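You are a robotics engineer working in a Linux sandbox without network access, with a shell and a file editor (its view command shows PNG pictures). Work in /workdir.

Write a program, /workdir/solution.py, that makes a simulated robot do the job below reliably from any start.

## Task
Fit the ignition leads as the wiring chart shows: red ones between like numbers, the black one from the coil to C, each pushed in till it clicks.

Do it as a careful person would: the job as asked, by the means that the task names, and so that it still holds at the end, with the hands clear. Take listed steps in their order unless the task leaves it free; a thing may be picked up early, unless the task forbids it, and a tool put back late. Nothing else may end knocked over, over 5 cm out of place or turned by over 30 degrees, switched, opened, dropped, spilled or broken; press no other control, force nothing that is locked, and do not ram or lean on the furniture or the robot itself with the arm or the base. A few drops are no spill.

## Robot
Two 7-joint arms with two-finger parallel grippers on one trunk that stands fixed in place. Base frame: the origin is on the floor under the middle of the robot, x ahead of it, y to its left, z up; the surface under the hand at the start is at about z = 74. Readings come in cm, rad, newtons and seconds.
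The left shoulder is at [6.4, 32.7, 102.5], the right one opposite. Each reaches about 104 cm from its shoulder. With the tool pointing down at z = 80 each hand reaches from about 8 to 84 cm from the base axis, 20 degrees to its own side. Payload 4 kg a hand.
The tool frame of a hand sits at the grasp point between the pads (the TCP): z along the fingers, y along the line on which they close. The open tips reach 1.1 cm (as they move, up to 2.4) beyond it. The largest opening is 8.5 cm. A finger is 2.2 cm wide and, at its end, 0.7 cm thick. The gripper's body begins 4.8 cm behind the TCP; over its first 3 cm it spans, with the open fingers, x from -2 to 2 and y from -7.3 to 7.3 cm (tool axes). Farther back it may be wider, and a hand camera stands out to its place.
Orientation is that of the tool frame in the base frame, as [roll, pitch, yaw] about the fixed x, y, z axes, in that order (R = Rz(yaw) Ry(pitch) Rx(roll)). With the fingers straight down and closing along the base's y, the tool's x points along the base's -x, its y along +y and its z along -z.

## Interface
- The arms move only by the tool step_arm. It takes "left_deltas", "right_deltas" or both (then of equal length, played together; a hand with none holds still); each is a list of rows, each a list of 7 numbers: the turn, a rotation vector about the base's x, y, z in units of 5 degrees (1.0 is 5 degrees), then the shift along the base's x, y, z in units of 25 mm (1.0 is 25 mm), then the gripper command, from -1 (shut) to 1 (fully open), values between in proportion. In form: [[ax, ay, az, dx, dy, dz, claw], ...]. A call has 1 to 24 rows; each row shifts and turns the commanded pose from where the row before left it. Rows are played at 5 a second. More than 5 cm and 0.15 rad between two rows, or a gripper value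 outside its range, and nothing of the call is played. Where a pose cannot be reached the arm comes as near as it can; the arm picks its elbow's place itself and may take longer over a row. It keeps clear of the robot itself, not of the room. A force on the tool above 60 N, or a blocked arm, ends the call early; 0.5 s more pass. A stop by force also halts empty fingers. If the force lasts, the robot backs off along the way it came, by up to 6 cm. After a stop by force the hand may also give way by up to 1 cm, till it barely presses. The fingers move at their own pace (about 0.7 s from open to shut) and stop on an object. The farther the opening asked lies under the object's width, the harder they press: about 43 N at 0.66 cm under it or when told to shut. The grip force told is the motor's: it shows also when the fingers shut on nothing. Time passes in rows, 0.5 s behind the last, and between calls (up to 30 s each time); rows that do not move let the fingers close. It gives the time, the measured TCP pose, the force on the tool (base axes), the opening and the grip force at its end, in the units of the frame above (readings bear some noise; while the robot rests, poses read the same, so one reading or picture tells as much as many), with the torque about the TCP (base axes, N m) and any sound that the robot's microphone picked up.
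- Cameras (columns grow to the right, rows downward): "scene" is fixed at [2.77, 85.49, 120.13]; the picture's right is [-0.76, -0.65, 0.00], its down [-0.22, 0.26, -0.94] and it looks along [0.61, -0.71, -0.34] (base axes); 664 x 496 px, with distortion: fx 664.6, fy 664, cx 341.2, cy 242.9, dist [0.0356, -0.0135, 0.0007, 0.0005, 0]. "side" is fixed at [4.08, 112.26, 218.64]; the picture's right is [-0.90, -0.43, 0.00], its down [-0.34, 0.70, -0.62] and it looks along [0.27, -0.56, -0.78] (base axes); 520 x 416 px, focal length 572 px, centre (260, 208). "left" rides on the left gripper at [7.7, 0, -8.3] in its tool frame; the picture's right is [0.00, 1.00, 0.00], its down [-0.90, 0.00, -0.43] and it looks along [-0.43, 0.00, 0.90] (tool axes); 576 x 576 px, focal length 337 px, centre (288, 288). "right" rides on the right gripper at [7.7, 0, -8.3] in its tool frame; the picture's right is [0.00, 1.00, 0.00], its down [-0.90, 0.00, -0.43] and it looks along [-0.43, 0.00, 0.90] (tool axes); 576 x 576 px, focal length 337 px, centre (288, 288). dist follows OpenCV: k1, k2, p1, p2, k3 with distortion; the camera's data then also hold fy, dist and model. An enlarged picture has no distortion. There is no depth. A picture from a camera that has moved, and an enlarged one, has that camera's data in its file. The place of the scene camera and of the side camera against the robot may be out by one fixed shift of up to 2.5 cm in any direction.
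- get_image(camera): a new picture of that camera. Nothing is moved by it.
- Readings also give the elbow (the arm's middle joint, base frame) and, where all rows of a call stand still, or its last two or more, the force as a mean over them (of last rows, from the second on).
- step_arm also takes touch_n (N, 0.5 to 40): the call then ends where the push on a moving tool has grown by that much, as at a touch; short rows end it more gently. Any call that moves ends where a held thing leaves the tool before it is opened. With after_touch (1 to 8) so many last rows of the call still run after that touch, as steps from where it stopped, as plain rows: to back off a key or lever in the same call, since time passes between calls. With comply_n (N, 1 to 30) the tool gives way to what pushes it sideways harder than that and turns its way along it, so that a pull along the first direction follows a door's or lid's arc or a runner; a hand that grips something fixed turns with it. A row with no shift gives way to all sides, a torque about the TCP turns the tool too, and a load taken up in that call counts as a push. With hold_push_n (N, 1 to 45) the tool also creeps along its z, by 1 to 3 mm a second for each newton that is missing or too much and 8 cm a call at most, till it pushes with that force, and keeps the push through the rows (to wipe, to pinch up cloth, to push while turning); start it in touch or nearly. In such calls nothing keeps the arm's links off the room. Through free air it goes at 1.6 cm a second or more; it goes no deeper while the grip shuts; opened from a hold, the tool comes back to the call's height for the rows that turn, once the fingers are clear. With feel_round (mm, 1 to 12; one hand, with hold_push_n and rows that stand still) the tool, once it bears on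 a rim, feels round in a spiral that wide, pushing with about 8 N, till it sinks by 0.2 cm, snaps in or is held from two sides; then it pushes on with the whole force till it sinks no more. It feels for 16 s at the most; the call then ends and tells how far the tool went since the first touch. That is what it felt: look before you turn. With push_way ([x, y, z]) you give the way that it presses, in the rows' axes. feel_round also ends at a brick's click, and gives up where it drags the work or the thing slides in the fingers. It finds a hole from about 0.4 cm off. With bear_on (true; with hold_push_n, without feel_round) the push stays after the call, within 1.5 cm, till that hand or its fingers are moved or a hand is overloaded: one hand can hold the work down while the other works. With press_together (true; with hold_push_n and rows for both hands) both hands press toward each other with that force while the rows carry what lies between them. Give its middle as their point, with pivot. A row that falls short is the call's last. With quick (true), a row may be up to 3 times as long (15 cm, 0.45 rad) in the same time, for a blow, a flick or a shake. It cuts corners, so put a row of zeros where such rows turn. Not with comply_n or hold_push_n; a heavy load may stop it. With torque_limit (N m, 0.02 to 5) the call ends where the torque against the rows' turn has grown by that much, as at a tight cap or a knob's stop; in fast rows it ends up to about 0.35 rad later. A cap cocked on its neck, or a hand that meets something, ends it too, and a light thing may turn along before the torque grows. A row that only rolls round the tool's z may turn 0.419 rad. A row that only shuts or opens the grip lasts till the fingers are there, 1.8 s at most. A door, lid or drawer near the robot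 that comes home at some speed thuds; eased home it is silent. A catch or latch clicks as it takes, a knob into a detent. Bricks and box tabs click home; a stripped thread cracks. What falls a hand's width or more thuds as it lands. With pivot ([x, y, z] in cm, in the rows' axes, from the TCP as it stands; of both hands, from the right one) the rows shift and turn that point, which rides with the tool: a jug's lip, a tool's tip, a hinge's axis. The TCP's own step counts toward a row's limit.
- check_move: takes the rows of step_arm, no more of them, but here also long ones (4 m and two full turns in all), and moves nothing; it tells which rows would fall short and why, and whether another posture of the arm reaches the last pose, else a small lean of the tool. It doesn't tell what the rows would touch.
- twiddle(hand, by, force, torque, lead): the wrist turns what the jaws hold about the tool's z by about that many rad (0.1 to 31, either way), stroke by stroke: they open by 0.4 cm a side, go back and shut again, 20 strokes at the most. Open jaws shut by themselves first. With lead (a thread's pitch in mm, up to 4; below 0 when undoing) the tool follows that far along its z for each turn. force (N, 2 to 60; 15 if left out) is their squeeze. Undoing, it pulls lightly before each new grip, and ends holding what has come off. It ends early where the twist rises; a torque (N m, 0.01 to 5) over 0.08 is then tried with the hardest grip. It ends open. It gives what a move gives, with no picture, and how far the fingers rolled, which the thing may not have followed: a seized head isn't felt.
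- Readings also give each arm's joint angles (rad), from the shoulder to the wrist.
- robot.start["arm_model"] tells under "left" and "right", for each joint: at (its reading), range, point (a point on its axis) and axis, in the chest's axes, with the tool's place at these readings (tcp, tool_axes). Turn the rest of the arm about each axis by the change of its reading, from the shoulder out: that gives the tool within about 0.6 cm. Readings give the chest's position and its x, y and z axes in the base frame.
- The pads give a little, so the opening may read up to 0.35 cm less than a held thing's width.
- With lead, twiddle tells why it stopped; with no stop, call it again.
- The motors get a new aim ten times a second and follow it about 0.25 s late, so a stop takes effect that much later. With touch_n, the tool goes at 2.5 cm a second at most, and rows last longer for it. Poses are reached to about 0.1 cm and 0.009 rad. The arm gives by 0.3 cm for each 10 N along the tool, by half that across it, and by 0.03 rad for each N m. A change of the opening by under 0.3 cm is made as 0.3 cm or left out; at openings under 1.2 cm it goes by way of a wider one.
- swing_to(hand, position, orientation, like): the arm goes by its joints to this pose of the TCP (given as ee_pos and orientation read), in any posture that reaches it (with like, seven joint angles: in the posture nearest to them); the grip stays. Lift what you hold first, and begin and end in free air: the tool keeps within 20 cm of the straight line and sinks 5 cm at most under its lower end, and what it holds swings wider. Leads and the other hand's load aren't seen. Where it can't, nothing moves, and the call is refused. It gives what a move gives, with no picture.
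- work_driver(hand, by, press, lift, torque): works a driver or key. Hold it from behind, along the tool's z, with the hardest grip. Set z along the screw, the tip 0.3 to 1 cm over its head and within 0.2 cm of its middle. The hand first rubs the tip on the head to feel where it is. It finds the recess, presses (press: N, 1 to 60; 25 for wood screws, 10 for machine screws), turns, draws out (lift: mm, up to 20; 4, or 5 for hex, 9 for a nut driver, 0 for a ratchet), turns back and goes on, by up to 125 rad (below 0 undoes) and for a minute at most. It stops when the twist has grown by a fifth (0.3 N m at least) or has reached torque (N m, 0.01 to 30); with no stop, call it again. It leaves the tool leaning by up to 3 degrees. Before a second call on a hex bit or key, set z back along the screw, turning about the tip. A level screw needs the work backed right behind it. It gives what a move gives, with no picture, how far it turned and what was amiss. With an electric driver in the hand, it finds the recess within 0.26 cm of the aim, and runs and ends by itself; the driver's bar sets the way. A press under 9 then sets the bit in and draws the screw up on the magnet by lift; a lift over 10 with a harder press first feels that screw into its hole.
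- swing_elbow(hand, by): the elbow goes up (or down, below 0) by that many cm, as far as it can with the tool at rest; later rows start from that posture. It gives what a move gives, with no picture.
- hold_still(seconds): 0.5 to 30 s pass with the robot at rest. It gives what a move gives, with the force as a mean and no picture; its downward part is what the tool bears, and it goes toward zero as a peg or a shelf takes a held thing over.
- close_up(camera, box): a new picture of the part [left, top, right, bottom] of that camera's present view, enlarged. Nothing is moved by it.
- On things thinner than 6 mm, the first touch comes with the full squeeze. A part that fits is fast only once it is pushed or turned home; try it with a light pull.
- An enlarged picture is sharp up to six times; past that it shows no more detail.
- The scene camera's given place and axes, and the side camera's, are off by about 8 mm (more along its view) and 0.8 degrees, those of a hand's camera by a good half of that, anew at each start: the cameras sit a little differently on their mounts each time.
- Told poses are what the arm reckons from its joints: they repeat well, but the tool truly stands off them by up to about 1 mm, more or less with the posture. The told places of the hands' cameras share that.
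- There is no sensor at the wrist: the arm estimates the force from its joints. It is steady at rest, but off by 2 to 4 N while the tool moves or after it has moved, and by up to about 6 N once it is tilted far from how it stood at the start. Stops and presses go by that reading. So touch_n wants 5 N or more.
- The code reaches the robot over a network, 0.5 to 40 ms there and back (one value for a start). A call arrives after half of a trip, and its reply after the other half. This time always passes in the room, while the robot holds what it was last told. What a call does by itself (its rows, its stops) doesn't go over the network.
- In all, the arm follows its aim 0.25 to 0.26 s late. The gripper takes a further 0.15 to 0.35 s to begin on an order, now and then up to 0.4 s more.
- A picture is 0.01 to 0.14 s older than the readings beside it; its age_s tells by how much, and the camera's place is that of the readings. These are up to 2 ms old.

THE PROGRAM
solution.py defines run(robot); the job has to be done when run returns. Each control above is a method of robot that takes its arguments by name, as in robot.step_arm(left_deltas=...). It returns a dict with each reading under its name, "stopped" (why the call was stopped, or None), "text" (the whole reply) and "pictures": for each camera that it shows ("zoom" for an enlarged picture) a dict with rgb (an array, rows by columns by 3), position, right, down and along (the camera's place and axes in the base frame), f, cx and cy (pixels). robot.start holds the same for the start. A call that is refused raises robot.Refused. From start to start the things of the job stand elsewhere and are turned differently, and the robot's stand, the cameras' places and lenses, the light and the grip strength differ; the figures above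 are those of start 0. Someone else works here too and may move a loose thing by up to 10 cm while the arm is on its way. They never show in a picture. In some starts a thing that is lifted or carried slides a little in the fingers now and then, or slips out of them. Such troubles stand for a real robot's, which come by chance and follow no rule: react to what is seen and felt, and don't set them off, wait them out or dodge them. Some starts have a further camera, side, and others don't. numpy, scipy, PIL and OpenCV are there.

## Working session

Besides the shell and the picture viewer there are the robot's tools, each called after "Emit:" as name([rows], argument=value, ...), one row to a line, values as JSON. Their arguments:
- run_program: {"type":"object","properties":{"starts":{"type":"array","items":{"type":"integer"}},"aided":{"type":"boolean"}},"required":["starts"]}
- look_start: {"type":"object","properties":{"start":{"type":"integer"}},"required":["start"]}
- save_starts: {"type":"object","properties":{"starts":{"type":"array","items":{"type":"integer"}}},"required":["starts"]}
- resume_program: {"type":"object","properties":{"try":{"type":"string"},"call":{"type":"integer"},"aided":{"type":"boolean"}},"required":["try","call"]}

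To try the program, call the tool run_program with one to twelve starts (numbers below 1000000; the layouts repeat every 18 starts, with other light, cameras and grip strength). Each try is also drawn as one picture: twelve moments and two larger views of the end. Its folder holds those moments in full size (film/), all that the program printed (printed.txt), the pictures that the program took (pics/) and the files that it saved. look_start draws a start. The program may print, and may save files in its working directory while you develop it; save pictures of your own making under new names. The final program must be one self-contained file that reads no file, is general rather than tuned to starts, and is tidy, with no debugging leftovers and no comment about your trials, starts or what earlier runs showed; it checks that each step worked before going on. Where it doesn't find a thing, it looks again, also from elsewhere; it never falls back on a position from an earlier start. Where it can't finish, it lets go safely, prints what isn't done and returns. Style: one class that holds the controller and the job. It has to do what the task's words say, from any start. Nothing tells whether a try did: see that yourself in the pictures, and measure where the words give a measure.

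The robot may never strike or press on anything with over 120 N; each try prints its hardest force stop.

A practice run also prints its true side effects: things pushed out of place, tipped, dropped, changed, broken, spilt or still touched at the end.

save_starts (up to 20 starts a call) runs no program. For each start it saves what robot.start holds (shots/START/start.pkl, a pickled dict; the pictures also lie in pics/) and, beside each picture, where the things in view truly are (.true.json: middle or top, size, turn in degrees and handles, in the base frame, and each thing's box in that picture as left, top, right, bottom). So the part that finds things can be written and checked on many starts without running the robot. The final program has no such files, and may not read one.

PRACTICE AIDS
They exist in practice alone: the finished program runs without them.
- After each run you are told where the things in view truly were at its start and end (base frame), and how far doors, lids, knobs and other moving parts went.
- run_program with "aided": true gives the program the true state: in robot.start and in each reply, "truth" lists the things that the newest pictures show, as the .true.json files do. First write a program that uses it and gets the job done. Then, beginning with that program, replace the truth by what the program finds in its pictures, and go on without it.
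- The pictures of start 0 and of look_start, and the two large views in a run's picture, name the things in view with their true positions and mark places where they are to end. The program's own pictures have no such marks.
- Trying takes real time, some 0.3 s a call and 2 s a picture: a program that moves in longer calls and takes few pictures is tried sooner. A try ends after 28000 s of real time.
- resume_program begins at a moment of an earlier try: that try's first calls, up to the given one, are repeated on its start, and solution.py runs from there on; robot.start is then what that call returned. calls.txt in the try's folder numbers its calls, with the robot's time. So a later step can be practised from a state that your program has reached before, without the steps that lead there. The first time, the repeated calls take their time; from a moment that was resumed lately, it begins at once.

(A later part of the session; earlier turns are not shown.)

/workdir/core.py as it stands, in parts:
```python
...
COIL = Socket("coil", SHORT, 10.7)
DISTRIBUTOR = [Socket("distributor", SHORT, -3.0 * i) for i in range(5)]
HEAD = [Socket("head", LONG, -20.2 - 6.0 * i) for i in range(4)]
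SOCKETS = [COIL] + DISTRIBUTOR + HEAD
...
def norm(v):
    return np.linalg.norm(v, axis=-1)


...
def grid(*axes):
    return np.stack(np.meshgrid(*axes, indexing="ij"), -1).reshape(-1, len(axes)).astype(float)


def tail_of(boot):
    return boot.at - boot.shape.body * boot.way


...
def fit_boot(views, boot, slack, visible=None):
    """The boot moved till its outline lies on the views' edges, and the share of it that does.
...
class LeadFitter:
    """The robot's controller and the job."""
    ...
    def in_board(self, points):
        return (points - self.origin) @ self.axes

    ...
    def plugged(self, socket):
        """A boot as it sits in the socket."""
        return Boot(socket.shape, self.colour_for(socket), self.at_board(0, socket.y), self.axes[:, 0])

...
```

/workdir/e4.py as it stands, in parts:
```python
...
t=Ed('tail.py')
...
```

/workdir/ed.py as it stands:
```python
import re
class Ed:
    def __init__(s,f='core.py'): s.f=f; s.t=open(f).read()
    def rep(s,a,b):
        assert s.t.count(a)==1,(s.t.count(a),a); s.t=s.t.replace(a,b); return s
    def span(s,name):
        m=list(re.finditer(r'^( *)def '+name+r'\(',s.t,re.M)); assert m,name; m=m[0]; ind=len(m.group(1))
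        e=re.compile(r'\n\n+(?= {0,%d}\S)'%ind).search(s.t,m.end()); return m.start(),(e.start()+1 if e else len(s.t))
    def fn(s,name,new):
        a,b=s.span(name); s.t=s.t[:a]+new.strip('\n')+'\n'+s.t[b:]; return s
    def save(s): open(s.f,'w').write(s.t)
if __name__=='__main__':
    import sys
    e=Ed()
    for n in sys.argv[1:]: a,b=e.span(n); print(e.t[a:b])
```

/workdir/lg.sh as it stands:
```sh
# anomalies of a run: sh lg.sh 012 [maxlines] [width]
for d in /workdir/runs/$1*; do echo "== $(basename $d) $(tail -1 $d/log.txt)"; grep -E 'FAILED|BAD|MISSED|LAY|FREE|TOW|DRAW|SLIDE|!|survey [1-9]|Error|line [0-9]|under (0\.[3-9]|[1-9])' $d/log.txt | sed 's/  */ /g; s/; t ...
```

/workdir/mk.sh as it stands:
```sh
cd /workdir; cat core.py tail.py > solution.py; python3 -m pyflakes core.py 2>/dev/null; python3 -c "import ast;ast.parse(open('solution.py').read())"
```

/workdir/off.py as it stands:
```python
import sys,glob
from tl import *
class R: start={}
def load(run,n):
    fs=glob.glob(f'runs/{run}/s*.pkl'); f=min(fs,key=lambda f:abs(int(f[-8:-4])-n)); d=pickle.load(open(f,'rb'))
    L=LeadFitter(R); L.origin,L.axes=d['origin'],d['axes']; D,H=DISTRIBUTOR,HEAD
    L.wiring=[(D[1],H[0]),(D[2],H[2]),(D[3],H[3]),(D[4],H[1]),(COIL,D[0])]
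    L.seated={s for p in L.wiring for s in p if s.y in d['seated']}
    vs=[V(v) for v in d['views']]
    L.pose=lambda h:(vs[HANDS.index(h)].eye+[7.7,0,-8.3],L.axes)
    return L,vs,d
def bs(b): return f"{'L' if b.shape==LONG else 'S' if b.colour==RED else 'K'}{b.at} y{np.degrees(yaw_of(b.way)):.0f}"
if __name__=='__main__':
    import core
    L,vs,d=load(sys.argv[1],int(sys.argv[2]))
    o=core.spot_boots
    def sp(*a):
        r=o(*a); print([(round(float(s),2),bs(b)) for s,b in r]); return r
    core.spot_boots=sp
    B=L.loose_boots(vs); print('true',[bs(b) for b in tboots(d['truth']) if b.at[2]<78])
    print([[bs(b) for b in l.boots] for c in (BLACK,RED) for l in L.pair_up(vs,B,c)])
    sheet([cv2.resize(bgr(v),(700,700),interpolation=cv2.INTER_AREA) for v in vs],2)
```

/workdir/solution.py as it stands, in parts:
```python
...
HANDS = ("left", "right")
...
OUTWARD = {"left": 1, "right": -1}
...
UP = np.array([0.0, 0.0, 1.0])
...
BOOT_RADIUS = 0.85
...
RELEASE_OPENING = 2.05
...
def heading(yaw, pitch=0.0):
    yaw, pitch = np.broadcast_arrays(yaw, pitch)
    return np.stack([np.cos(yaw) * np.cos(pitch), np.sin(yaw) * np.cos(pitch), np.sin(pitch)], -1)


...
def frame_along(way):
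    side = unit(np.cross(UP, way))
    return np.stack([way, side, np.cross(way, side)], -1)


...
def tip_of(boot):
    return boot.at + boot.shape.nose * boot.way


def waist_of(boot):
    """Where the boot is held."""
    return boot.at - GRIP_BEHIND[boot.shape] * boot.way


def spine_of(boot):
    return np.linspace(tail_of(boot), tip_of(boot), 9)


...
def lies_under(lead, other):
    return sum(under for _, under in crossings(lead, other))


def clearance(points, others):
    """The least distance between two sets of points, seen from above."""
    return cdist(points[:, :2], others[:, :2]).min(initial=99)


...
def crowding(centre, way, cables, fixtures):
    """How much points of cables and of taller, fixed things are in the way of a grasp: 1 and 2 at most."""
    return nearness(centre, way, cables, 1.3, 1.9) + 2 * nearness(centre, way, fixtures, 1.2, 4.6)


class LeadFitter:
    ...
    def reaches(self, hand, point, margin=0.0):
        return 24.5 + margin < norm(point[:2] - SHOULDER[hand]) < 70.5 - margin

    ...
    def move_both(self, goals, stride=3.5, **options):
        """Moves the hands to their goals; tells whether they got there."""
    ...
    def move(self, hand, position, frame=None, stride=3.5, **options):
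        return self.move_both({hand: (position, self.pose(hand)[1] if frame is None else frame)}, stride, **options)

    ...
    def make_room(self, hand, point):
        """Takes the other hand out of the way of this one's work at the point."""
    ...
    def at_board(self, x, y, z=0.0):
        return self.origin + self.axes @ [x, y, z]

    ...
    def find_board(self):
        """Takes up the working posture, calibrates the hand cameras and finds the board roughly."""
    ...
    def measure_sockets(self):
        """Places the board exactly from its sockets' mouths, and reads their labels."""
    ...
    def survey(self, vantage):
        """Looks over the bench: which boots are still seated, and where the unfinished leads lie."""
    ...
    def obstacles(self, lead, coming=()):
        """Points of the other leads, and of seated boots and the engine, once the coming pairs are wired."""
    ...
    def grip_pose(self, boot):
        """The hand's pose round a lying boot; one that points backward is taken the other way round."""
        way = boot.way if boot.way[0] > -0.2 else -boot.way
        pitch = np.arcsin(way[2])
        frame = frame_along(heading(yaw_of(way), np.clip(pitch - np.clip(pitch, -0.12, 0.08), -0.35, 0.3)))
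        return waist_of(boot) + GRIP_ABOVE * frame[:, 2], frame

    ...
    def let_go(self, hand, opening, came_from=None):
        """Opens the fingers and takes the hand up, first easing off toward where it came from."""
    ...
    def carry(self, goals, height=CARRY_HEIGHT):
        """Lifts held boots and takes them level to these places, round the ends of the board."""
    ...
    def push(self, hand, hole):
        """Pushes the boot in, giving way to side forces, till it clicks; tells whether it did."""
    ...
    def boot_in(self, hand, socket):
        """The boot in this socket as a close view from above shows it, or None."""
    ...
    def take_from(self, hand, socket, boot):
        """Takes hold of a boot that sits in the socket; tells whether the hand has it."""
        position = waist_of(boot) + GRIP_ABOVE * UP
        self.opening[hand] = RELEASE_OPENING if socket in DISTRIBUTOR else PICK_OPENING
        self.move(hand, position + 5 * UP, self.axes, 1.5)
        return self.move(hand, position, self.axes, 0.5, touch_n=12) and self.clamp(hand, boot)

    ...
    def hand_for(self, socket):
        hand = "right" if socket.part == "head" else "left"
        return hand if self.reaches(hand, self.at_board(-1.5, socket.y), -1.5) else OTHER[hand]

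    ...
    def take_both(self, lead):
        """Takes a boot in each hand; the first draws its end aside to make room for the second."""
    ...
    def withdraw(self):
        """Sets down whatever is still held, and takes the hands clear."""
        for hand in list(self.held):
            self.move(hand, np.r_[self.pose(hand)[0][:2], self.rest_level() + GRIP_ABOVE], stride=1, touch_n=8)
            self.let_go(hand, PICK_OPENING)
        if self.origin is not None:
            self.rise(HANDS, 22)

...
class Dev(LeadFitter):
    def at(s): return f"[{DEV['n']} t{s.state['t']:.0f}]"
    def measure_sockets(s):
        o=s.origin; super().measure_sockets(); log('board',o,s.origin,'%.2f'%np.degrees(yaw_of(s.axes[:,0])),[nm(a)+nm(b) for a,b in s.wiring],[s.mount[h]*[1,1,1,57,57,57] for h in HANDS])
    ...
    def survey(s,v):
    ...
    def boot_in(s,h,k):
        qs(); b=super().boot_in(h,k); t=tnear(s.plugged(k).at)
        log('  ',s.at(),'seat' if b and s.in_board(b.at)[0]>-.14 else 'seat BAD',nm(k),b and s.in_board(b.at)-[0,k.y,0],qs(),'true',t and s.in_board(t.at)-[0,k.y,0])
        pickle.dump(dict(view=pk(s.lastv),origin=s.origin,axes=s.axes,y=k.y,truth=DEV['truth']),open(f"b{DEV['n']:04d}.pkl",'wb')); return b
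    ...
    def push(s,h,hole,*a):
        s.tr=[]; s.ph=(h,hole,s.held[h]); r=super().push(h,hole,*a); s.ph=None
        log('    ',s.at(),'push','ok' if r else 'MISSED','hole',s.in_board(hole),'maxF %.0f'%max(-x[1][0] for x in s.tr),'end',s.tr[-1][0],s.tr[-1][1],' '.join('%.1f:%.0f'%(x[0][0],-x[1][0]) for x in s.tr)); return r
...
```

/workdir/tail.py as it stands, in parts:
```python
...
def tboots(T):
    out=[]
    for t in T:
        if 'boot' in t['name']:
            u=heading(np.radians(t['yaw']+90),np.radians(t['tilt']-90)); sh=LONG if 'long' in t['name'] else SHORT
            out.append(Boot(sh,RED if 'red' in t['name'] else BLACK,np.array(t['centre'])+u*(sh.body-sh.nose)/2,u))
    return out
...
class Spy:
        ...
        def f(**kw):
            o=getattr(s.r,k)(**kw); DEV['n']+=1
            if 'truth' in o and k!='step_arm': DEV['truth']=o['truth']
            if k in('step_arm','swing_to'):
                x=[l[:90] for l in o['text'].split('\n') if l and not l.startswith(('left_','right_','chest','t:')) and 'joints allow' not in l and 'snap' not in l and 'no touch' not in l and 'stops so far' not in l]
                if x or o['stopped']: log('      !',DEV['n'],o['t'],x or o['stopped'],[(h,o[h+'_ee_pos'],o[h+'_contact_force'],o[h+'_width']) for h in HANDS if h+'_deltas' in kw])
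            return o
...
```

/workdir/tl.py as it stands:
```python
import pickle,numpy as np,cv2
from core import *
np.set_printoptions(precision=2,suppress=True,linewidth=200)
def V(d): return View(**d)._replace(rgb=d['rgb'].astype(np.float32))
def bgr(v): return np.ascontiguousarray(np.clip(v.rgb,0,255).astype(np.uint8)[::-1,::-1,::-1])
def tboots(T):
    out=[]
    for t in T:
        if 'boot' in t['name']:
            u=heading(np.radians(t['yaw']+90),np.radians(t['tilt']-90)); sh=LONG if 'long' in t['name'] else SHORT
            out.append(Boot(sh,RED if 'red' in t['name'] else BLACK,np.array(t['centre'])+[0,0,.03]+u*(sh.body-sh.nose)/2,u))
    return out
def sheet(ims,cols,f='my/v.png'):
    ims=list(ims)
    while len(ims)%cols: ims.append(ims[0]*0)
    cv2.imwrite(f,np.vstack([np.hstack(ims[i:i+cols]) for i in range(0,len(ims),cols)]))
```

```bash
cd /workdir && sh lg.sh 024 20 170
```

```text
== 024_start103 [471 t498] END seated 10 proven 10
 [192 t204] DRAW 1.2 True
 [192 t204] LAY right [33.8 7.9 76.9] L[33.48 9.72] y46 p0
 [198 t213] FREE right [-17.26 -13.4 0.75] [-0.9 0.6 0.4]
 [276 t294] FREE right [ -1.84 -32.4 4.96] [ 0.5 1.1 -0.2]
 [313 t337] DRAW 0.7 True
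 [357 t378] FREE right [ -1.88 -20.33 5.01] [0.1 1.1 0.2]
== 024_start104 [520 t565] END seated 10 proven 10
 [118 t134] SLIDE 4 True crowd 1.0
 [153 t172] FREE left [-1.47 -2.91 5. ] [ 0.4 -0.9 0.2]
 [160 t184] grip BAD L[ 1.92 0. -1.83] y-0 p-3 -> L[ 1.16 -0.01 -1.97] y0 p-2 [0.46, 0.99] true L[ 1.05 0.03 -1.88] y1 p-2
 [161 t186] LAY right [48.52 -8.37 85.94] L[38.53 2.81] y-0 p0
 [267 t292] SLIDE 4 True crowd 1.0
 [271 t296] DRAW 4.5 True
 [291 t316] FREE right [ -1.76 -20.3 5. ] [ 0.7 0.2 -2.3]
 [317 t345] DRAW 1.1 True
 [331 t363] SLIDE 4 True crowd 0.9
 [335 t366] DRAW 3.1 True
 [354 t386] FREE left [-1.33 -5.93 4.71] [-0.1 -0.5 -0.1]
 [379 t413] FREE right [ -1.74 -32.29 4.91] [ 0. -0.8 -1.4]
 [401 t437] LAY right [ 57.55 -37.75 76.66] S[ 41.47 -25.19] y-23 p0
 [407 t446] FREE right [-14.4 -36.34 0.74] [-0.7 -0.3 -3.7]
 [461 t508] FREE left [ -1.36 -11.92 4.91] [-0.4 -0.7 1.1]
== 024_start109 [537 t574] END seated 10 proven 10
 ! 38 58.1 ['(right hand): the held thing left the tool'] [('right', [36.37, -0.54, 83.55], [-0.4, 0.0, -2.0], 0.0)]
 [251 t269] SLIDE 4 True crowd 1.0
 [255 t273] DRAW 3.7 True
 [274 t292] FREE left [-1.62 -0.02 4.78] [-0.6 0.9 -1.1]
 [330 t353] FREE left [ -1.49 -11.96 4.99] [-0.2 2. -1.3]
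 [356 t382] FREE right [ -1.81 -26.33 4.92] [-0.6 -0.1 2.2]
 [368 t392] TOW S[ 53.59 -26.04] y7 p0 0
 [398 t431] LAY right [ 47.57 -26.64 76.68] S[ 44.4 -23.21] y0 p0
 ! 427 464.6 ['(left hand): the held thing left the tool'] [('left', [43.22, -23.28, 83.52], [1.1, 1.2, -0.3], 0.0)]
== 024_start110 [466 t494] END seated 10 proven 10
 [207 t221] SLIDE 4 True crowd 0.3
 [228 t241] FREE left [-1.49 -2.85 4.85] [ 1.1 -0.6 1.9]
 [251 t267] FREE right [ -1.81 -20.23 4.91] [-0.6 0.5 1.8]
 [306 t328] FREE left [-1.36 -5.93 4.9 ] [ 0.9 -0.8 2.3]
 [349 t372] LAY right [ 50.41 -34.12 76.61] S[ 43.47 -24.25] y23 p0
== 024_start111 [617 t643] END seated 10 proven 10
 [40 t58] LAY right [55.53 -3.1 76.72] L[58.43 -5.11] y46 p0
 [66 t86] LAY right [ 57.49 -16.35 76.72] S[ 55.44 -14.12] y0 p0
 [92 t114] LAY right [ 53.94 -14.06 76.67] S[ 52.45 -17.12] y0 p0
 [121 t146] SLIDE 4 True crowd 0.8
 [395 t424] FREE left [-1.54 -5.93 4.87] [0.5 2.2 2. ]
 [442 t471] LAY right [ 59.77 -33.99 76.67] S[ 48.45 -20.12] y0 p0
 [549 t579] seat BAD d12 [-0.15 -0.09 -0. ] [0.96, 0.96, 0.28, 1.0, 0.98, 0.25, 0.38, 0.3, 0.26, 0.26, 0.16, 0.15] true [ 0.02 -0.09 0.01]
 ! 569 597.9 ['(left hand): the arm was blocked'] [('left', [63.06, -0.08, 80.99], [-2.8, 2.0, 1.8], 1.63)]
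 [569 t598] push MISSED hole [ 0. -12. 0.] maxF 40 end [ 1.21 0.06 -0.18] [-2.8 2. 1.8] 1.1:6 1.2:10 1.1:15 1.2:18 1.2:23 1.1:28 1.1:30 1.1:32 1.1:34 1.2:36 1.2:37 1.2:38
== 024_start112 [479 t495] END seated 10 proven 10
 [339 t349] FREE right [ -1.8 -26.3 5.09] [ 1. -0.2 -1.4]
 [361 t374] LAY right [ 53.17 -26.97 76.63] S[ 48.5 -20.18] y-23 p0
```

```bash
cd /workdir && cp core.py core_024.py && cat > t_seat.py <<'E'
from off import *
from multiprocessing import Pool
def one(f):
    d=pickle.load(open(f,'rb')); L=LeadFitter(R); L.origin,L.axes=d['origin'],d['axes']; D,H=DISTRIBUTOR,HEAD
    L.wiring=[(D[1],H[0]),(D[2],H[2]),(D[3],H[3]),(D[4],H[1]),(COIL,D[0])]
    socket=[s for s in SOCKETS if s.y==d['y']][0]; seated=L.plugged(socket); view=V(d['view']); fits=[]
    for offset in grid(-np.arange(0, socket.shape.nose, 0.4), [-0.28, 0, 0.28], [0]):
        boot = seated._replace(at=seated.at + L.axes @ offset)
        b,q=fit_boot([view], boot, [1, 0.1, 0.02, 0.05, 0.02],lambda points: (points - tail_of(boot)) @ boot.way < 1.6)
        fits.append((L.in_board(b.at)[0],q))
    T=tboots(d['truth']); t=min(T,key=lambda t:norm(t.at-seated.at)) if T else None
    return f,socket.y,fits,t and L.in_board(t.at)[0]
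if __name__=='__main__':
    r=Pool(8).map(one,sorted(glob.glob('runs/*/b*.pkl'))); pickle.dump(r,open('seat.pkl','wb'))
    best=np.array([max(x[2],key=lambda f:f[1])[0] for x in r]); print(len(r),np.percentile(best,[0,1,5,25,50,75,95,100]))
    for x,b in zip(r,best):
        if b<-.09: print(x[0][5:],x[1],'true',x[3] and round(x[3],2),[(round(float(a),2),round(float(q),2)) for a,q in x[2] if q>.7])
E
nproc; time python3 t_seat.py
```

```text
2
552 [-0.83 -0.81 -0.78 -0.05  0.01  0.05  0.1   0.17]
015_start18/b0479.pkl 10.7 true -0.4 [(-0.61, 0.92), (-0.61, 0.9), (-0.62, 0.93), (-0.62, 0.97), (-0.62, 1.0), (-0.62, 1.0)]
015_start18/b0496.pkl -0.0 true -0.45 [(-0.61, 0.78), (-0.61, 0.93), (-0.62, 0.79), (-0.62, 1.0), (-0.62, 0.82), (-0.62, 1.0), (-0.63, 0.99)]
015_start18/b0515.pkl -6.0 true -0.57 [(-0.77, 0.77), (-0.79, 0.75)]
015_start18/b0527.pkl -26.2 true -0.61 [(-0.6, 0.97), (-0.6, 0.84), (-0.6, 1.0), (-0.61, 0.85), (-0.61, 0.89)]
015_start18/b0561.pkl -6.0 true -0.57 [(-0.78, 0.77), (-0.78, 0.75), (-0.79, 0.79)]
015_start18/b0595.pkl -6.0 true -0.57 [(-0.81, 0.77), (-0.82, 0.77)]
015_start18/b0629.pkl -6.0 true -0.57 [(-0.83, 0.73)]
015_start18/b0663.pkl -6.0 true -0.57 [(-0.78, 0.73), (-0.79, 0.71), (-0.81, 0.7)]
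015_start18/b0697.pkl -6.0 true -0.57 [(-0.81, 0.77), (-0.78, 0.79)]
015_start18/b0731.pkl -6.0 true -0.57 [(-0.79, 0.71)]
015_start18/b0765.pkl -6.0 true -0.57 [(-0.81, 0.76), (-0.82, 0.72)]
015_start18/b0799.pkl -6.0 true -0.57 [(-0.78, 0.73), (-0.79, 0.77)]
015_start18/b0833.pkl -6.0 true -0.57 [(-0.78, 0.74), (-0.79, 0.73), (-0.8, 0.74)]
015_start18/b0867.pkl -6.0 true -0.57 [(-0.8, 0.73), (-0.81, 0.73), (-0.82, 0.73)]
015_start18/b0870.pkl -9.0 true 0.02 [(-0.09, 0.92), (-0.09, 0.98), (-0.09, 1.0), (-0.09, 1.0)]
015_start18/b0901.pkl -6.0 true -0.57 [(-0.79, 0.74), (-0.81, 0.75), (-0.82, 0.7)]
015_start18/b0935.pkl -6.0 true -0.57 [(-0.79, 0.76), (-0.81, 0.74)]
015_start18/b0969.pkl -6.0 true -0.57 [(-0.77, 0.71), (-0.78, 0.7)]
015_start18/b1003.pkl -6.0 true -0.57 []
015_start18/b1037.pkl -6.0 true -0.57 [(-0.76, 0.74), (-0.76, 0.75), (-0.77, 0.74)]
015_start18/b1071.pkl -6.0 true -0.57 [(-0.81, 0.72)]
015_start18/b1105.pkl -6.0 true -0.57 [(-0.79, 0.73)]
015_start18/b1139.pkl -6.0 true -0.57 [(-0.78, 0.75), (-0.79, 0.81), (-0.8, 0.75)]
015_start18/b1173.pkl -6.0 true -0.57 [(-0.82, 0.73)]
015_start18/b1207.pkl -6.0 true -0.57 [(-0.79, 0.76), (-0.8, 0.73), (-0.81, 0.77)]
015_start18/b1241.pkl -6.0 true -0.57 [(-0.8, 0.75)]
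015_start18/b1275.pkl -6.0 true -0.57 [(-0.81, 0.71), (-0.81, 0.77)]
015_start18/b1309.pkl -6.0 true -0.57 [(-0.78, 0.73), (-0.8, 0.75)]
015_start18/b1343.pkl -6.0 true -0.57 [(-0.77, 0.76), (-0.77, 0.75), (-0.76, 0.8)]
015_start18/b1377.pkl -6.0 true -0.57 [(-0.78, 0.76), (-0.8, 0.75)]
015_start18/b1389.pkl -26.2 true -0.01 [(-0.13, 0.95), (-0.13, 0.9), (-0.13, 0.98), (-0.14, 0.9)]
015_start18/b1411.pkl -6.0 true -0.57 [(-0.79, 0.77), (-0.8, 0.73)]
015_start18/b1445.pkl -6.0 true -0.57 []
015_start18/b1479.pkl -6.0 true -0.57 [(-0.78, 0.71), (-0.79, 0.73), (-0.8, 0.77)]
015_start18/b1513.pkl -6.0 true -0.57 [(-0.79, 0.74), (-0.81, 0.72)]
015_start18/b1547.pkl -6.0 true -0.57 [(-0.75, 0.72), (-0.77, 0.73), (-0.79, 0.73)]
015_start18/b1581.pkl -6.0 true -0.57 [(-0.8, 0.73), (-0.8, 0.75)]
015_start18/b1615.pkl -6.0 true -0.57 [(-0.77, 0.77), (-0.79, 0.71), (-0.8, 0.75)]
015_start18/b1649.pkl -6.0 true -0.57 [(-0.79, 0.71), (-0.8, 0.74)]
015_start18/b1683.pkl -6.0 true -0.57 [(-0.79, 0.75), (-0.79, 0.75), (-0.81, 0.7)]
015_start8/b0091.pkl -26.2 true -0.69 [(-0.63, 0.95), (-0.63, 0.97), (-0.63, 0.98), (-0.63, 1.0), (-0.64, 0.98)]
015_start8/b0490.pkl 10.7 true -0.68 [(-0.55, 1.0), (-0.55, 1.0), (-0.55, 0.97), (-0.55, 1.0), (-0.55, 1.0), (-0.55, 1.0)]
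015_start8/b0506.pkl -0.0 true -0.64 [(-0.56, 1.0), (-0.56, 0.98), (-0.56, 1.0), (-0.57, 1.0), (-0.56, 1.0), (-0.57, 1.0)]
016_start19/b1036.pkl -12.0 true -0.35 [(-0.32, 0.91), (-0.33, 0.89), (-0.34, 0.94), (-0.34, 0.98), (-0.34, 1.0)]
016_start23/b0781.pkl -12.0 true -0.17 [(-0.13, 0.98), (-0.13, 0.94), (-0.13, 0.98), (-0.13, 0.96)]
016_start23/b0787.pkl -26.2 true -0.08 [(-0.1, 0.94), (-0.1, 0.93), (-0.11, 0.96), (-0.1, 0.96)]
016_start23/b0791.pkl -38.2 true -0.05 [(-0.14, 0.87), (-0.1, 0.98), (-0.11, 1.0)]
016_start26/b0677.pkl -38.2 true -0.13 [(-0.09, 0.98), (-0.09, 0.86), (-0.09, 1.0), (-0.09, 1.0)]
016_start31/b0903.pkl -3.0 true -0.14 [(-0.17, 0.98), (-0.17, 0.96), (-0.18, 1.0), (-0.17, 1.0)]
021_start103/b0559.pkl -9.0 true -0.13 [(-0.18, 0.89), (-0.2, 0.92), (-0.18, 0.91), (-0.19, 0.85)]
024_start109/b0523.pkl -9.0 true 0.11 [(-0.09, 0.88), (-0.09, 0.92), (-0.09, 0.91), (-0.09, 0.98)]
024_start111/b0537.pkl 10.7 true 0.04 [(-0.11, 1.0), (-0.11, 0.97), (-0.11, 1.0), (-0.11, 1.0), (-0.11, 1.0)]
024_start111/b0539.pkl -0.0 true 0.03 [(-0.12, 0.97), (-0.12, 1.0), (-0.12, 1.0), (-0.12, 1.0)]
024_start111/b0543.pkl -6.0 true 0.03 [(-0.12, 0.99), (-0.14, 0.97), (-0.12, 1.0)]
024_start111/b0549.pkl -12.0 true 0.02 [(-0.12, 0.95), (-0.14, 0.96), (-0.15, 1.0), (-0.15, 0.98)]
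024_start111/b0594.pkl 10.7 true 0.04 [(-0.11, 1.0), (-0.1, 0.97), (-0.11, 1.0), (-0.11, 1.0)]
024_start111/b0600.pkl -6.0 true 0.03 [(-0.11, 0.97), (-0.16, 0.8), (-0.12, 1.0)]
024_start111/b0603.pkl -9.0 true 0.02 [(-0.1, 0.89), (-0.12, 0.98), (-0.12, 1.0), (-0.12, 1.0), (-0.12, 1.0)]
real	3m21.911s
user	6m20.107s
sys	0m16.737s
```

```bash
cd /workdir && python3 - <<'E'
from ed import Ed
e=Ed()
e.fn('check_seat','''
    def check_seat(self, hand, socket, boot, flush=0.0):
        """Tells whether the boot seen in the socket is home; one that stands out or is hidden is pushed in."""
        allowed = 0.35 if socket in self.firm else 0.16
        home, clicked = boot is not None and flush - self.in_board(boot.at)[0] < allowed, False
        if not home and (boot or socket in self.seated):
            if self.take_from(hand, socket, boot or self.plugged(socket)):
                clicked = self.push(hand, self.at_board(0, socket.y))
                home = boot is None and not clicked
                self.firm.add(socket)
            self.let_go(hand, RELEASE_OPENING)
        if home or clicked:
            self.seated.add(socket)
        return home

    def check_seats(self):
        """Looks closely at all the boots, and judges each one's depth against its neighbours'."""
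        self.proven = set()
        for hand in HANDS:
            boots = {socket: self.boot_in(hand, socket) for socket in SOCKETS if self.hand_for(socket) == hand}
            depths = [self.in_board(boot.at)[0] for boot in boots.values() if boot]
            flush = np.clip(np.median(depths + [0]), -0.15, 0.15)
            self.proven |= {socket for socket, boot in boots.items() if self.check_seat(hand, socket, boot, flush)}
''')
e.rep("self.check_seat(hand, socket)\n","self.check_seat(hand, socket, self.boot_in(hand, socket))\n")
e.rep("self.proven = {socket for socket in SOCKETS if self.check_seat(self.hand_for(socket), socket)}","self.check_seats()")
e.save()
E
cat > hack4.py <<'E'
# shuffles the leads two-handed before the job
class Dev(Dev):
    def run(s):
        global log
        rng=np.random.default_rng(int(abs(s.robot.start['pictures']['left']['rgb']).sum())%2**31); keep=log
        s.find_board(); s.measure_sockets(); log=lambda *a:0; last=None
        for n in range(4):
            s.survey(0)
            ok=[l for l in s.leads if sum(lies_under(l,o) for o in s.leads if o is not l)<.5 and all(s.reaches(h,b.at,2) and b.way[0]>.3 and crowding(waist_of(b),b.way,*s.obstacles(l))<1.2 for h,b in zip(HANDS,l.boots)) and l.boots[0].at[1]-l.boots[1].at[1]>3 and (last is None or norm(l.boots[0].at-last)>3)]
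            if not ok: break
            l=ok[rng.integers(len(ok))]; m=s.in_board((l.boots[0].at+l.boots[1].at)/2)
            others=np.concatenate([spine_of(b) for o in s.leads if o is not l for b in o.boots])
            for _ in range(500):
                way=heading(rng.uniform(-.63,.63)); c=s.at_board(rng.uniform(-17,-3),m[1]+rng.uniform(-9,9),BOOT_RADIUS-5); side=np.cross(UP,way)
                T=[b._replace(at=c+side*5.6*OUTWARD[h],way=way) for h,b in zip(HANDS,l.boots)]
                if all(s.reaches(h,b.at,5) and s.in_board(tip_of(b))[0]<-1.2 and clearance(spine_of(b),others)>1.6 for h,b in zip(HANDS,T)): break
            else: continue
            s.take_both(l)
            if len(s.held)==2:
                G={h:(s.grip_pose(b)[0]+(h=='right')*-side*6.5+.4*UP,frame_along(way)) for h,b in zip(HANDS,T)}
                s.carry(G)
                if len(s.held)==2:
                    G['right']=(G['right'][0]+3*UP,G['right'][1]); s.move_both(G,1,touch_n=10); s.let_go('left',3.5); s.make_room('right',T[1].at)
                    if 'right' in s.held:
                        s.move('right',s.grip_pose(T[1])[0]+3*UP,stride=1); s.move('right',s.grip_pose(T[1])[0]+.4*UP,stride=1,touch_n=10); s.let_go('right',3.5)
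            s.withdraw(); last=T[0].at
        log=keep; s.leads=[]; s.misses=[]; log(s.at(),'! SHUFFLED'); super().run()
E
sed -i 's/|LAY|FREE|/|LAY|/' lg.sh; sh mk.sh; cat hack4.py >> solution.py
```

```text
(no output)
```

Emit:
run_program(starts=[113,114,115,116,117,119], aided=true)

```text
start 113: the program ran to its end; ended at 1022 s after 931 calls; force stops 0; side effects: none; picture: runs/025_start113/film.png
truly, at the start (base frame, cm): coil lead middle [27.1, 25.6, 74.4]; short black lead boot middle [34.7, 33.4, 74.8], turned -76.0 degrees; short black lead boot middle [37.5, 22.5, 74.8], turned -75.0 degrees; plug lead middle [32.0, 4.3, 74.4]; short red lead boot middle [38.8, 15.1, 74.8], turned -56.0 degrees; long red lead boot middle [43.6, 7.2, 74.8], turned -47.0 degrees; plug lead middle [36.3, 5.4, 74.6]; short red lead boot middle [47.7, 10.8, 74.8], turned -89.0 degrees; long red lead boot middle [47.9, 0.5, 74.9], turned -86.0 degrees; plug lead middle [35.2, -11.7, 74.4]; short red lead boot middle [46.7, -5.9, 74.8], turned -88.0 degrees; long red lead boot middle [46.7, -17.1, 74.8], turned -88.0 degrees; plug lead middle [40.8, -37.3, 74.4]; short red lead boot middle [50.0, -28.2, 74.8], turned -70.0 degrees; long red lead boot middle [53.4, -38.8, 74.8], turned -70.0 degrees; wiring chart middle [84.2, 2.3, 87.3], turned -96.0 degrees
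truly, at the end (base frame, cm): coil lead middle [44.4, 27.3, 78.1]; short black lead boot middle [53.6, 32.5, 79.0], turned -90.0 degrees; short black lead boot middle [53.6, 21.8, 79.0], turned -90.0 degrees; plug lead middle [42.4, 10.9, 77.3]; short red lead boot middle [53.6, 18.8, 79.0], turned -90.0 degrees; long red lead boot middle [53.2, 1.6, 79.0], turned -91.0 degrees; plug lead middle [44.6, -1.6, 77.6]; short red lead boot middle [53.6, 12.8, 79.0], turned -88.0 degrees; long red lead boot middle [53.2, -16.4, 79.0], turned -91.0 degrees; plug lead middle [42.1, 2.9, 78.3]; short red lead boot middle [53.6, 9.8, 79.0], turned -90.0 degrees; long red lead boot middle [53.2, -4.4, 79.0], turned -90.0 degrees; plug lead middle [43.7, 3.0, 78.0]; short red lead boot middle [53.6, 15.8, 79.0], turned -89.0 degrees; long red lead boot middle [53.2, -10.4, 79.0], turned -91.0 degrees; wiring chart middle [84.2, 2.3, 87.3], turned -96.0 degrees

start 114: the program ran to its end; ended at 886 s after 800 calls; force stops 0; side effects: none; picture: runs/025_start114/film.png
truly, at the start (base frame, cm): coil lead middle [46.1, 27.7, 74.4]; short black lead boot middle [56.9, 26.7, 74.8], turned -126.0 degrees; short black lead boot middle [50.3, 17.7, 74.8], turned -126.0 degrees; plug lead middle [40.2, 7.7, 74.4]; short red lead boot middle [52.6, 11.0, 74.8], turned -100.0 degrees; long red lead boot middle [50.3, 0.0, 74.8], turned -100.0 degrees; plug lead middle [48.1, -9.3, 74.4]; short red lead boot middle [60.0, -4.4, 74.8], turned -93.0 degrees; long red lead boot middle [59.1, -15.6, 74.8], turned -92.0 degrees; plug lead middle [41.7, -12.8, 74.6]; short red lead boot middle [54.3, -12.0, 74.8], turned -109.0 degrees; long red lead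 boot middle [50.9, -21.1, 74.8], turned -106.0 degrees; plug lead middle [42.1, -27.0, 74.4]; short red lead boot middle [54.6, -29.9, 74.8], turned -127.0 degrees; long red lead boot middle [47.5, -38.5, 74.8], turned -127.0 degrees
truly, at the end (base frame, cm): coil lead middle [54.4, 22.4, 78.0]; short black lead boot middle [63.6, 27.5, 79.0], turned -90.0 degrees; short black lead boot middle [63.6, 16.9, 79.0], turned -92.0 degrees; plug lead middle [52.4, -2.2, 76.5]; short red lead boot middle [63.6, 4.8, 79.0], turned -91.0 degrees; long red lead boot middle [63.2, -9.5, 79.0], turned -91.0 degrees; plug lead middle [52.3, 5.4, 77.7]; short red lead boot middle [63.6, 13.8, 79.0], turned -90.0 degrees; long red lead boot middle [63.1, -3.5, 79.0], turned -90.0 degrees; plug lead middle [54.5, -6.7, 77.9]; short red lead boot middle [63.6, 7.8, 79.0], turned -87.0 degrees; long red lead boot middle [63.2, -21.4, 79.0], turned -91.0 degrees; plug lead middle [53.6, -2.3, 78.3]; short red lead boot middle [63.6, 10.8, 79.0], turned -89.0 degrees; long red lead boot middle [63.2, -15.4, 79.0], turned -91.0 degrees; wiring chart middle [94.4, -2.5, 87.3], turned -89.0 degrees

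start 115: the program ran to its end; ended at 640 s after 597 calls; force stops 0; side effects: none; picture: runs/025_start115/film.png
truly, at the start (base frame, cm): coil lead middle [47.8, 26.2, 74.4]; short black lead boot middle [56.0, 33.2, 74.8], turned -81.0 degrees; short black lead boot middle [57.8, 22.1, 74.8], turned -81.0 degrees; plug lead middle [40.1, 8.8, 74.4]; short red lead boot middle [51.1, 15.5, 74.8], turned -83.0 degrees; long red lead boot middle [52.0, 4.4, 74.8], turned -83.0 degrees; plug lead middle [48.5, 6.0, 74.6]; short red lead boot middle [60.6, 10.3, 74.8], turned -94.0 degrees; long red lead boot middle [59.4, -0.6, 74.8], turned -95.0 degrees; plug lead middle [40.2, -14.6, 74.6]; short red lead boot middle [50.0, -6.5, 74.8], turned -75.0 degrees; long red lead boot middle [52.8, -16.8, 74.8], turned -73.0 degrees; plug lead middle [47.3, -18.2, 74.4]; short red lead boot middle [58.8, -12.5, 74.8], turned -88.0 degrees; long red lead boot middle [58.8, -23.7, 74.8], turned -88.0 degrees
truly, at the end (base frame, cm): coil lead middle [54.4, 27.1, 78.1]; short black lead boot middle [63.6, 32.5, 79.0], turned -90.0 degrees; short black lead boot middle [63.6, 21.8, 79.0], turned -90.0 degrees; plug lead middle [52.5, 10.3, 77.0]; short red lead boot middle [63.6, 18.8, 79.0], turned -89.0 degrees; long red lead boot middle [63.2, 1.5, 79.0], turned -90.0 degrees; plug lead middle [53.7, 2.7, 77.7]; short red lead boot middle [63.6, 15.7, 79.0], turned -89.0 degrees; long red lead boot middle [63.2, -10.4, 79.0], turned -91.0 degrees; plug lead middle [52.1, 2.8, 77.3]; short red lead boot middle [63.6, 9.8, 79.0], turned -90.0 degrees; long red lead boot middle [63.1, -4.5, 79.0], turned -90.0 degrees; plug lead middle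 [54.5, -1.7, 78.5]; short red lead boot middle [63.6, 12.8, 79.0], turned -89.0 degrees; long red lead boot middle [63.2, -16.4, 79.0], turned -91.0 degrees; wiring chart middle [92.5, -0.6, 87.3], turned -92.0 degrees

start 116: the program ran to its end; ended at 680 s after 622 calls; force stops 0; side effects: none; picture: runs/025_start116/film.png
truly, at the start (base frame, cm): coil lead middle [45.4, 46.1, 74.4]; short black lead boot middle [56.2, 46.9, 74.8], turned -117.0 degrees; short black lead boot middle [51.2, 36.9, 74.8], turned -117.0 degrees; plug lead middle [34.9, 29.7, 74.4]; short red lead boot middle [47.7, 30.2, 74.8], turned -112.0 degrees; long red lead boot middle [43.1, 20.0, 74.8], turned -112.0 degrees; plug lead middle [40.8, 15.4, 74.7]; short red lead boot middle [52.0, 20.4, 74.8], turned -87.0 degrees; long red lead boot middle [52.1, 9.2, 74.8], turned -87.0 degrees; plug lead middle [43.0, -6.4, 74.4]; short red lead boot middle [54.7, -0.9, 74.8], turned -89.0 degrees; long red lead boot middle [54.3, -12.1, 74.8], turned -89.0 degrees; plug lead middle [45.0, -26.4, 74.4]; short red lead boot middle [54.5, -17.7, 74.8], turned -72.0 degrees; long red lead boot middle [57.5, -28.5, 74.8], turned -72.0 degrees
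truly, at the end (base frame, cm): coil lead middle [49.4, 32.1, 78.2]; short black lead boot middle [58.6, 37.5, 79.0], turned -90.0 degrees; short black lead boot middle [58.6, 26.8, 79.0], turned -90.0 degrees; plug lead middle [47.5, 15.2, 77.2]; short red lead boot middle [58.6, 23.8, 79.0], turned -90.0 degrees; long red lead boot middle [58.2, 6.5, 79.0], turned -90.0 degrees; plug lead middle [47.4, 8.7, 77.0]; short red lead boot middle [58.6, 14.8, 79.0], turned -90.0 degrees; long red lead boot middle [58.1, 0.5, 79.0], turned -90.0 degrees; plug lead middle [48.7, 7.8, 78.0]; short red lead boot middle [58.6, 20.8, 79.0], turned -89.0 degrees; long red lead boot middle [58.2, -5.5, 79.0], turned -91.0 degrees; plug lead middle [49.5, 3.4, 78.5]; short red lead boot middle [58.6, 17.8, 79.0], turned -89.0 degrees; long red lead boot middle [58.2, -11.5, 79.0], turned -91.0 degrees; wiring chart middle [90.0, 4.2, 87.3], turned -89.0 degrees

start 117: the program ran to its end; ended at 1272 s after 1075 calls; force stops 0; side effects: none; picture: runs/025_start117/film.png
truly, at the start (base frame, cm): coil lead middle [38.5, 24.9, 74.4]; short black lead boot middle [46.3, 32.3, 74.8], turned -78.0 degrees; short black lead boot middle [48.7, 21.4, 74.8], turned -77.0 degrees; plug lead middle [37.2, 11.0, 74.4]; short red lead boot middle [49.9, 12.8, 74.8], turned -107.0 degrees; long red lead boot middle [46.3, 2.2, 74.8], turned -107.0 degrees; plug lead middle [32.8, -11.0, 74.4]; short red lead boot middle [44.1, -4.7, 74.8], turned -85.0 degrees; long red lead boot middle [44.5, -15.9, 74.8], turned -85.0 degrees; plug lead middle [37.2, -26.7, 74.4]; short red lead boot middle [48.9, -22.5, 74.8], turned -97.0 degrees; long red lead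 boot middle [48.5, -33.6, 74.8], turned -97.0 degrees; plug lead middle [33.3, -31.7, 74.6]; short red lead boot middle [45.7, -29.7, 74.8], turned -104.0 degrees; long red lead boot middle [43.4, -38.5, 74.8], turned -97.0 degrees
truly, at the end (base frame, cm): coil lead middle [44.4, 12.1, 78.1]; short black lead boot middle [53.6, 17.5, 79.0], turned -90.0 degrees; short black lead boot middle [53.6, 6.8, 79.0], turned -90.0 degrees; plug lead middle [42.1, -12.3, 79.3]; short red lead boot middle [53.6, -5.2, 79.0], turned -89.0 degrees; long red lead boot middle [53.2, -19.5, 79.0], turned -90.0 degrees; plug lead middle [43.7, -12.2, 77.9]; short red lead boot middle [53.6, 0.8, 79.0], turned -89.0 degrees; long red lead boot middle [53.2, -25.4, 79.0], turned -91.0 degrees; plug lead middle [45.6, -15.0, 78.4]; short red lead boot middle [53.6, -2.2, 78.9], turned -90.0 degrees; long red lead boot middle [53.2, -31.4, 79.0], turned -91.0 degrees; plug lead middle [42.5, -4.7, 76.9]; short red lead boot middle [53.6, 3.8, 79.0], turned -90.0 degrees; long red lead boot middle [53.1, -13.4, 79.0], turned -91.0 degrees; wiring chart middle [84.7, -3.3, 87.3], turned -87.0 degrees

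start 119: the program ran to its end; ended at 1339 s after 1176 calls; force stops 4, the hardest at 78 N; side effects: none; picture: runs/025_start119/film.png
truly, at the start (base frame, cm): coil lead middle [36.3, 26.9, 74.4]; short black lead boot middle [47.1, 26.0, 74.8], turned -126.0 degrees; short black lead boot middle [40.6, 16.9, 74.8], turned -126.0 degrees; plug lead middle [25.5, 7.9, 74.4]; short red lead boot middle [38.2, 10.7, 74.8], turned -102.0 degrees; long red lead boot middle [35.2, -0.2, 74.8], turned -101.0 degrees; plug lead middle [37.9, 0.4, 74.4]; short red lead boot middle [49.9, 5.2, 74.8], turned -93.0 degrees; long red lead boot middle [48.9, -6.0, 74.8], turned -93.0 degrees; plug lead middle [34.8, -17.5, 74.4]; short red lead boot middle [46.0, -11.2, 74.8], turned -85.0 degrees; long red lead boot middle [46.5, -22.4, 74.8], turned -85.0 degrees; plug lead middle [33.8, -25.1, 74.6]; short red lead boot middle [45.1, -19.3, 74.8], turned -87.0 degrees; long red lead boot middle [45.6, -29.3, 74.8], turned -83.0 degrees
truly, at the end (base frame, cm): coil lead middle [44.4, 22.3, 77.9]; short black lead boot middle [53.6, 27.5, 79.0], turned -91.0 degrees; short black lead boot middle [53.6, 16.9, 79.0], turned -92.0 degrees; plug lead middle [43.8, -1.5, 77.6]; short red lead boot middle [53.6, 10.8, 78.9], turned -92.0 degrees; long red lead boot middle [53.1, -15.4, 79.0], turned -92.0 degrees; plug lead middle [43.2, 3.0, 76.9]; short red lead boot middle [53.6, 13.7, 79.0], turned -87.0 degrees; long red lead boot middle [53.2, -3.5, 79.0], turned -90.0 degrees; plug lead middle [44.7, -5.8, 78.8]; short red lead boot middle [53.6, 7.8, 79.0], turned -89.0 degrees; long red lead boot middle [53.2, -21.4, 79.0], turned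 -91.0 degrees; plug lead middle [42.1, -2.5, 78.6]; short red lead boot middle [53.6, 4.8, 79.0], turned -91.0 degrees; long red lead boot middle [53.2, -9.5, 79.0], turned -90.0 degrees; wiring chart middle [83.3, -7.5, 87.3], turned -90.0 degrees
```

```bash
cd /workdir && sh lg.sh 025 20 150
```

```text
== 025_start113 [931 t1022] END seated 10 proven 10
[212 t271] ! SHUFFLED
[230 t278] survey 1 boots 11 leads 4 seated 0
[239 t285] survey 2 boots 13 leads 5 seated 0
[287 t327] survey 1 boots 9 leads 3 seated 1
[296 t334] survey 2 boots 12 leads 5 seated 1
[345 t378] survey 1 boots 8 leads 2 seated 2
[354 t386] survey 2 boots 11 leads 4 seated 2
[354 t386] plan d6 h32 S[37.79 9.64] y-8 p0 L[43.5 7.9] y45 p0 crowd [0.58 0. ] under 1.5
 [366 t406] SLIDE 4 True crowd 1.0
 [368 t407] LAY left [35.55 -0.27 77.1 ] L[38.42 -2.15] y23 p0
 [354 t386] ! UNHOOK
 [396 t440] LAY left [42.08 6.6 76.69] L[41.46 7.83] y46 p0
 [503 t545] SLIDE 4 True crowd 0.8
 [514 t558] pick left FAILED None [] w 2.68 0.0 z 89.96 true S[36.81 10.39 74.8 ] y44 p0
 [514 t558] LAY right [40.86 -2.56 83.54] L[39.46 7.84] y46 p0
 [558 t614] DRAW 0.7 True
 [623 t680] LAY right [ 49.3 -28.51 76.54] S[ 46.33 -22.19] y23 p0
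 [668 t728] grip BAD S[ 1.23 -0. -2. ] y-0 p-11 -> S[ 1.17 -0.03 -2.01] y-0 p-12 [0.91] true S[ 1.08 -0.06 -1.95] y0 p-11
 [690 t748] LAY left [49.65 15.81 86. ] S[48.41 -3.2] y46 p0
 [707 t764] TOW S[52.4 -0.6] y0 p0 0
== 025_start114 [800 t886] END seated 10 proven 10
[201 t256] ! SHUFFLED
 [299 t346] LAY right [59.42 -4.38 76.63] S[59.58 -3.17] y-0 p0
 [328 t380] SLIDE 4 True crowd 1.0
 [332 t384] DRAW 5.5 True
 [341 t394] pick left FAILED None [] w 2.71 0.1 z 89.94 true S[42.01 -2.24 74.8 ] y33 p0
 [341 t394] LAY right [ 43.53 -17.4 83.46] L[51.58 -8.17] y-23 p0
 [454 t512] SLIDE 4 True crowd 1.0
 [458 t515] DRAW 1.7 True
 [530 t582] TOW L[ 61.62 -16.84] y-8 p0 0
 [564 t633] SLIDE 4 True crowd 1.0
 [568 t637] DRAW 3.2 True
 [577 t648] pick left FAILED None [] w 2.68 0.2 z 90.02 true S[52.14 -6.85 74.9 ] y10 p0
 [577 t648] LAY right [ 47.6 -21.83 83.46] L[ 48.58 -18.17] y-0 p0
 [610 t692] DRAW 4.5 True
 [686 t770] LAY right [ 54.11 -29.49 76.66] S[ 48.58 -20.17] y-23 p0
== 025_start115 [597 t640] END seated 10 proven 10
[118 t148] ! SHUFFLED
 [217 t239] LAY left [51.37 4.28 76.76] L[57.49 3.7] y-0 p0
 [247 t267] SLIDE 4 True crowd 0.7
 [403 t418] DRAW 5.4 True
 [417 t438] SLIDE 4 True crowd 1.0
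 [474 t498] TOW S[ 59.8 -12.4] y0 p0 0
== 025_start116 [622 t680] END seated 10 proven 10
[203 t262] ! SHUFFLED
== 025_start117 [1075 t1272] END seated 10 proven 10
[118 t146] ! SHUFFLED
 [138 t168] LAY right [ 44.84 -29.55 76.63] S[ 41.32 -25.2 74.84] y-0 p0
 [164 t194] LAY left [49.22 4.38 76.71] S[49.46 7.77 74.84] y-23 p0
 [283 t323] grip BAD S[ 1.48 0. -1.89] y0 p-1 -> S[ 1.49 -0.01 -1.87] y0 p10 [0.98] true S[ 1.43 -0.16 -1.7 ] y-10 p10
 [305 t345] LAY left [49.66 -2.16 86.01] S[ 48.34 -20.23 74.84] y-0 p0
 [376 t425] SLIDE 4 True crowd 0.4
 [380 t428] DRAW 3.0 True
 [397 t450] grip BAD S[ 1.5 0. -1.86] y0 p0 -> S[ 1.52 0.03 -1.77] y-0 p19 [1.0] true S[ 1.31 -0.42 -1.58] y-25 p18
 [421 t477] LAY left [49.57 0.78 86.03] S[49.45 6.77 74.84] y-0 p0
 ! 451 520.7 ['(left hand): touch'] [('left', [44.33, -6.91, 76.94], [5.1, -3.7, 2.8], 1.64)]
 [453 t522] DRAW 2.4 True
 [457 t529] LAY left [49.66 -0.33 85.37] S[49.4 -6.23 74.84] y46 p0
 [476 t553] TOW S[ 51.91 -10.74 74.84] y23 p0 0
 ! 505 599.2 ['(left hand): touch'] [('left', [51.0, -10.08, 79.34], [2.4, 1.3, -1.3], 2.68)]
 [508 t604] pick left FAILED S[ 52.31 -11.41 74.95] y1 p-34 [0.37, 0.74, 0.4, 0.34, 0.83, 0.41, 0.4] w 2.73 0.1 z 89.84 true S[ 52.3 -11.4 75.02] y8 p
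 [518 t607] TOW S[ 52.51 -12.14 74.84] y23 p0 2
[548 t644] survey 1 boots 6 leads 3 seated 5
 [548 t644] TOW S[ 52.44 -13. 74.84] y30 p0 2
 [569 t678] TOW S[ 52.56 -12.49 74.84] y15 p0 4
[599 t715] survey 1 boots 7 leads 3 seated 5
== 025_start119 [1176 t1339] END seated 10 proven 10
[211 t277] ! SHUFFLED
 ! 308 364.9 ['(right hand): touch; the '] [('right', [46.98, -11.72, 77.91], [-0.9, 0.5, 0.6], 2.77)]
 [312 t371] SLIDE 5 True crowd 1.0
[395 t438] survey 1 boots 8 leads 3 seated 4
[480 t524] survey 1 boots 7 leads 2 seated 6
 [505 t562] SLIDE 4 True crowd 1.0
 ! 508 566.1 ['(left hand): touch'] [('left', [41.65, -10.47, 76.82], [3.9, 2.6, -0.6], 1.55)]
 [510 t567] DRAW 1.0 True
 [518 t579] grip BAD S[ 1.24 -0. -1.89] y-0 p1 -> S[ 1.17 -0.01 -1.9 ] y0 p0 [0.96] true S[ 1.13 -0.01 -1.92] y-0 p-0
 [546 t604] LAY left [49.91 8.05 86.01] S[46.46 -0.21] y0 p0
[564 t627] plan d12 h26 S[46.19 -0.04] y7 p0 L[54.47 -9.41 79. ] y0 p0 crowd [0.16 3. ] under 1.1
 [575 t643] LAY left [44.95 -0.24 76.76] S[47.46 0.79] y0 p0
 [564 t627] ! UNHOOK
[601 t667] survey 1 boots 5 leads 2 seated 7
 [601 t667] TOW S[52.24 -7.2] y-30 p0 0
 ! 609 685.5 ['(left hand): touch'] [('left', [31.99, -2.37, 77.1], [1.3, 0.6, -2.1], 0.5)]
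 [624 t702] TOW S[49.8 0.4] y0 p0 0
[656 t740] survey 1 boots 4 leads 1 seated 7
[665 t746] survey 2 boots 3 leads 2 seated 7
 [677 t768] SLIDE 4 True crowd 1.0
```

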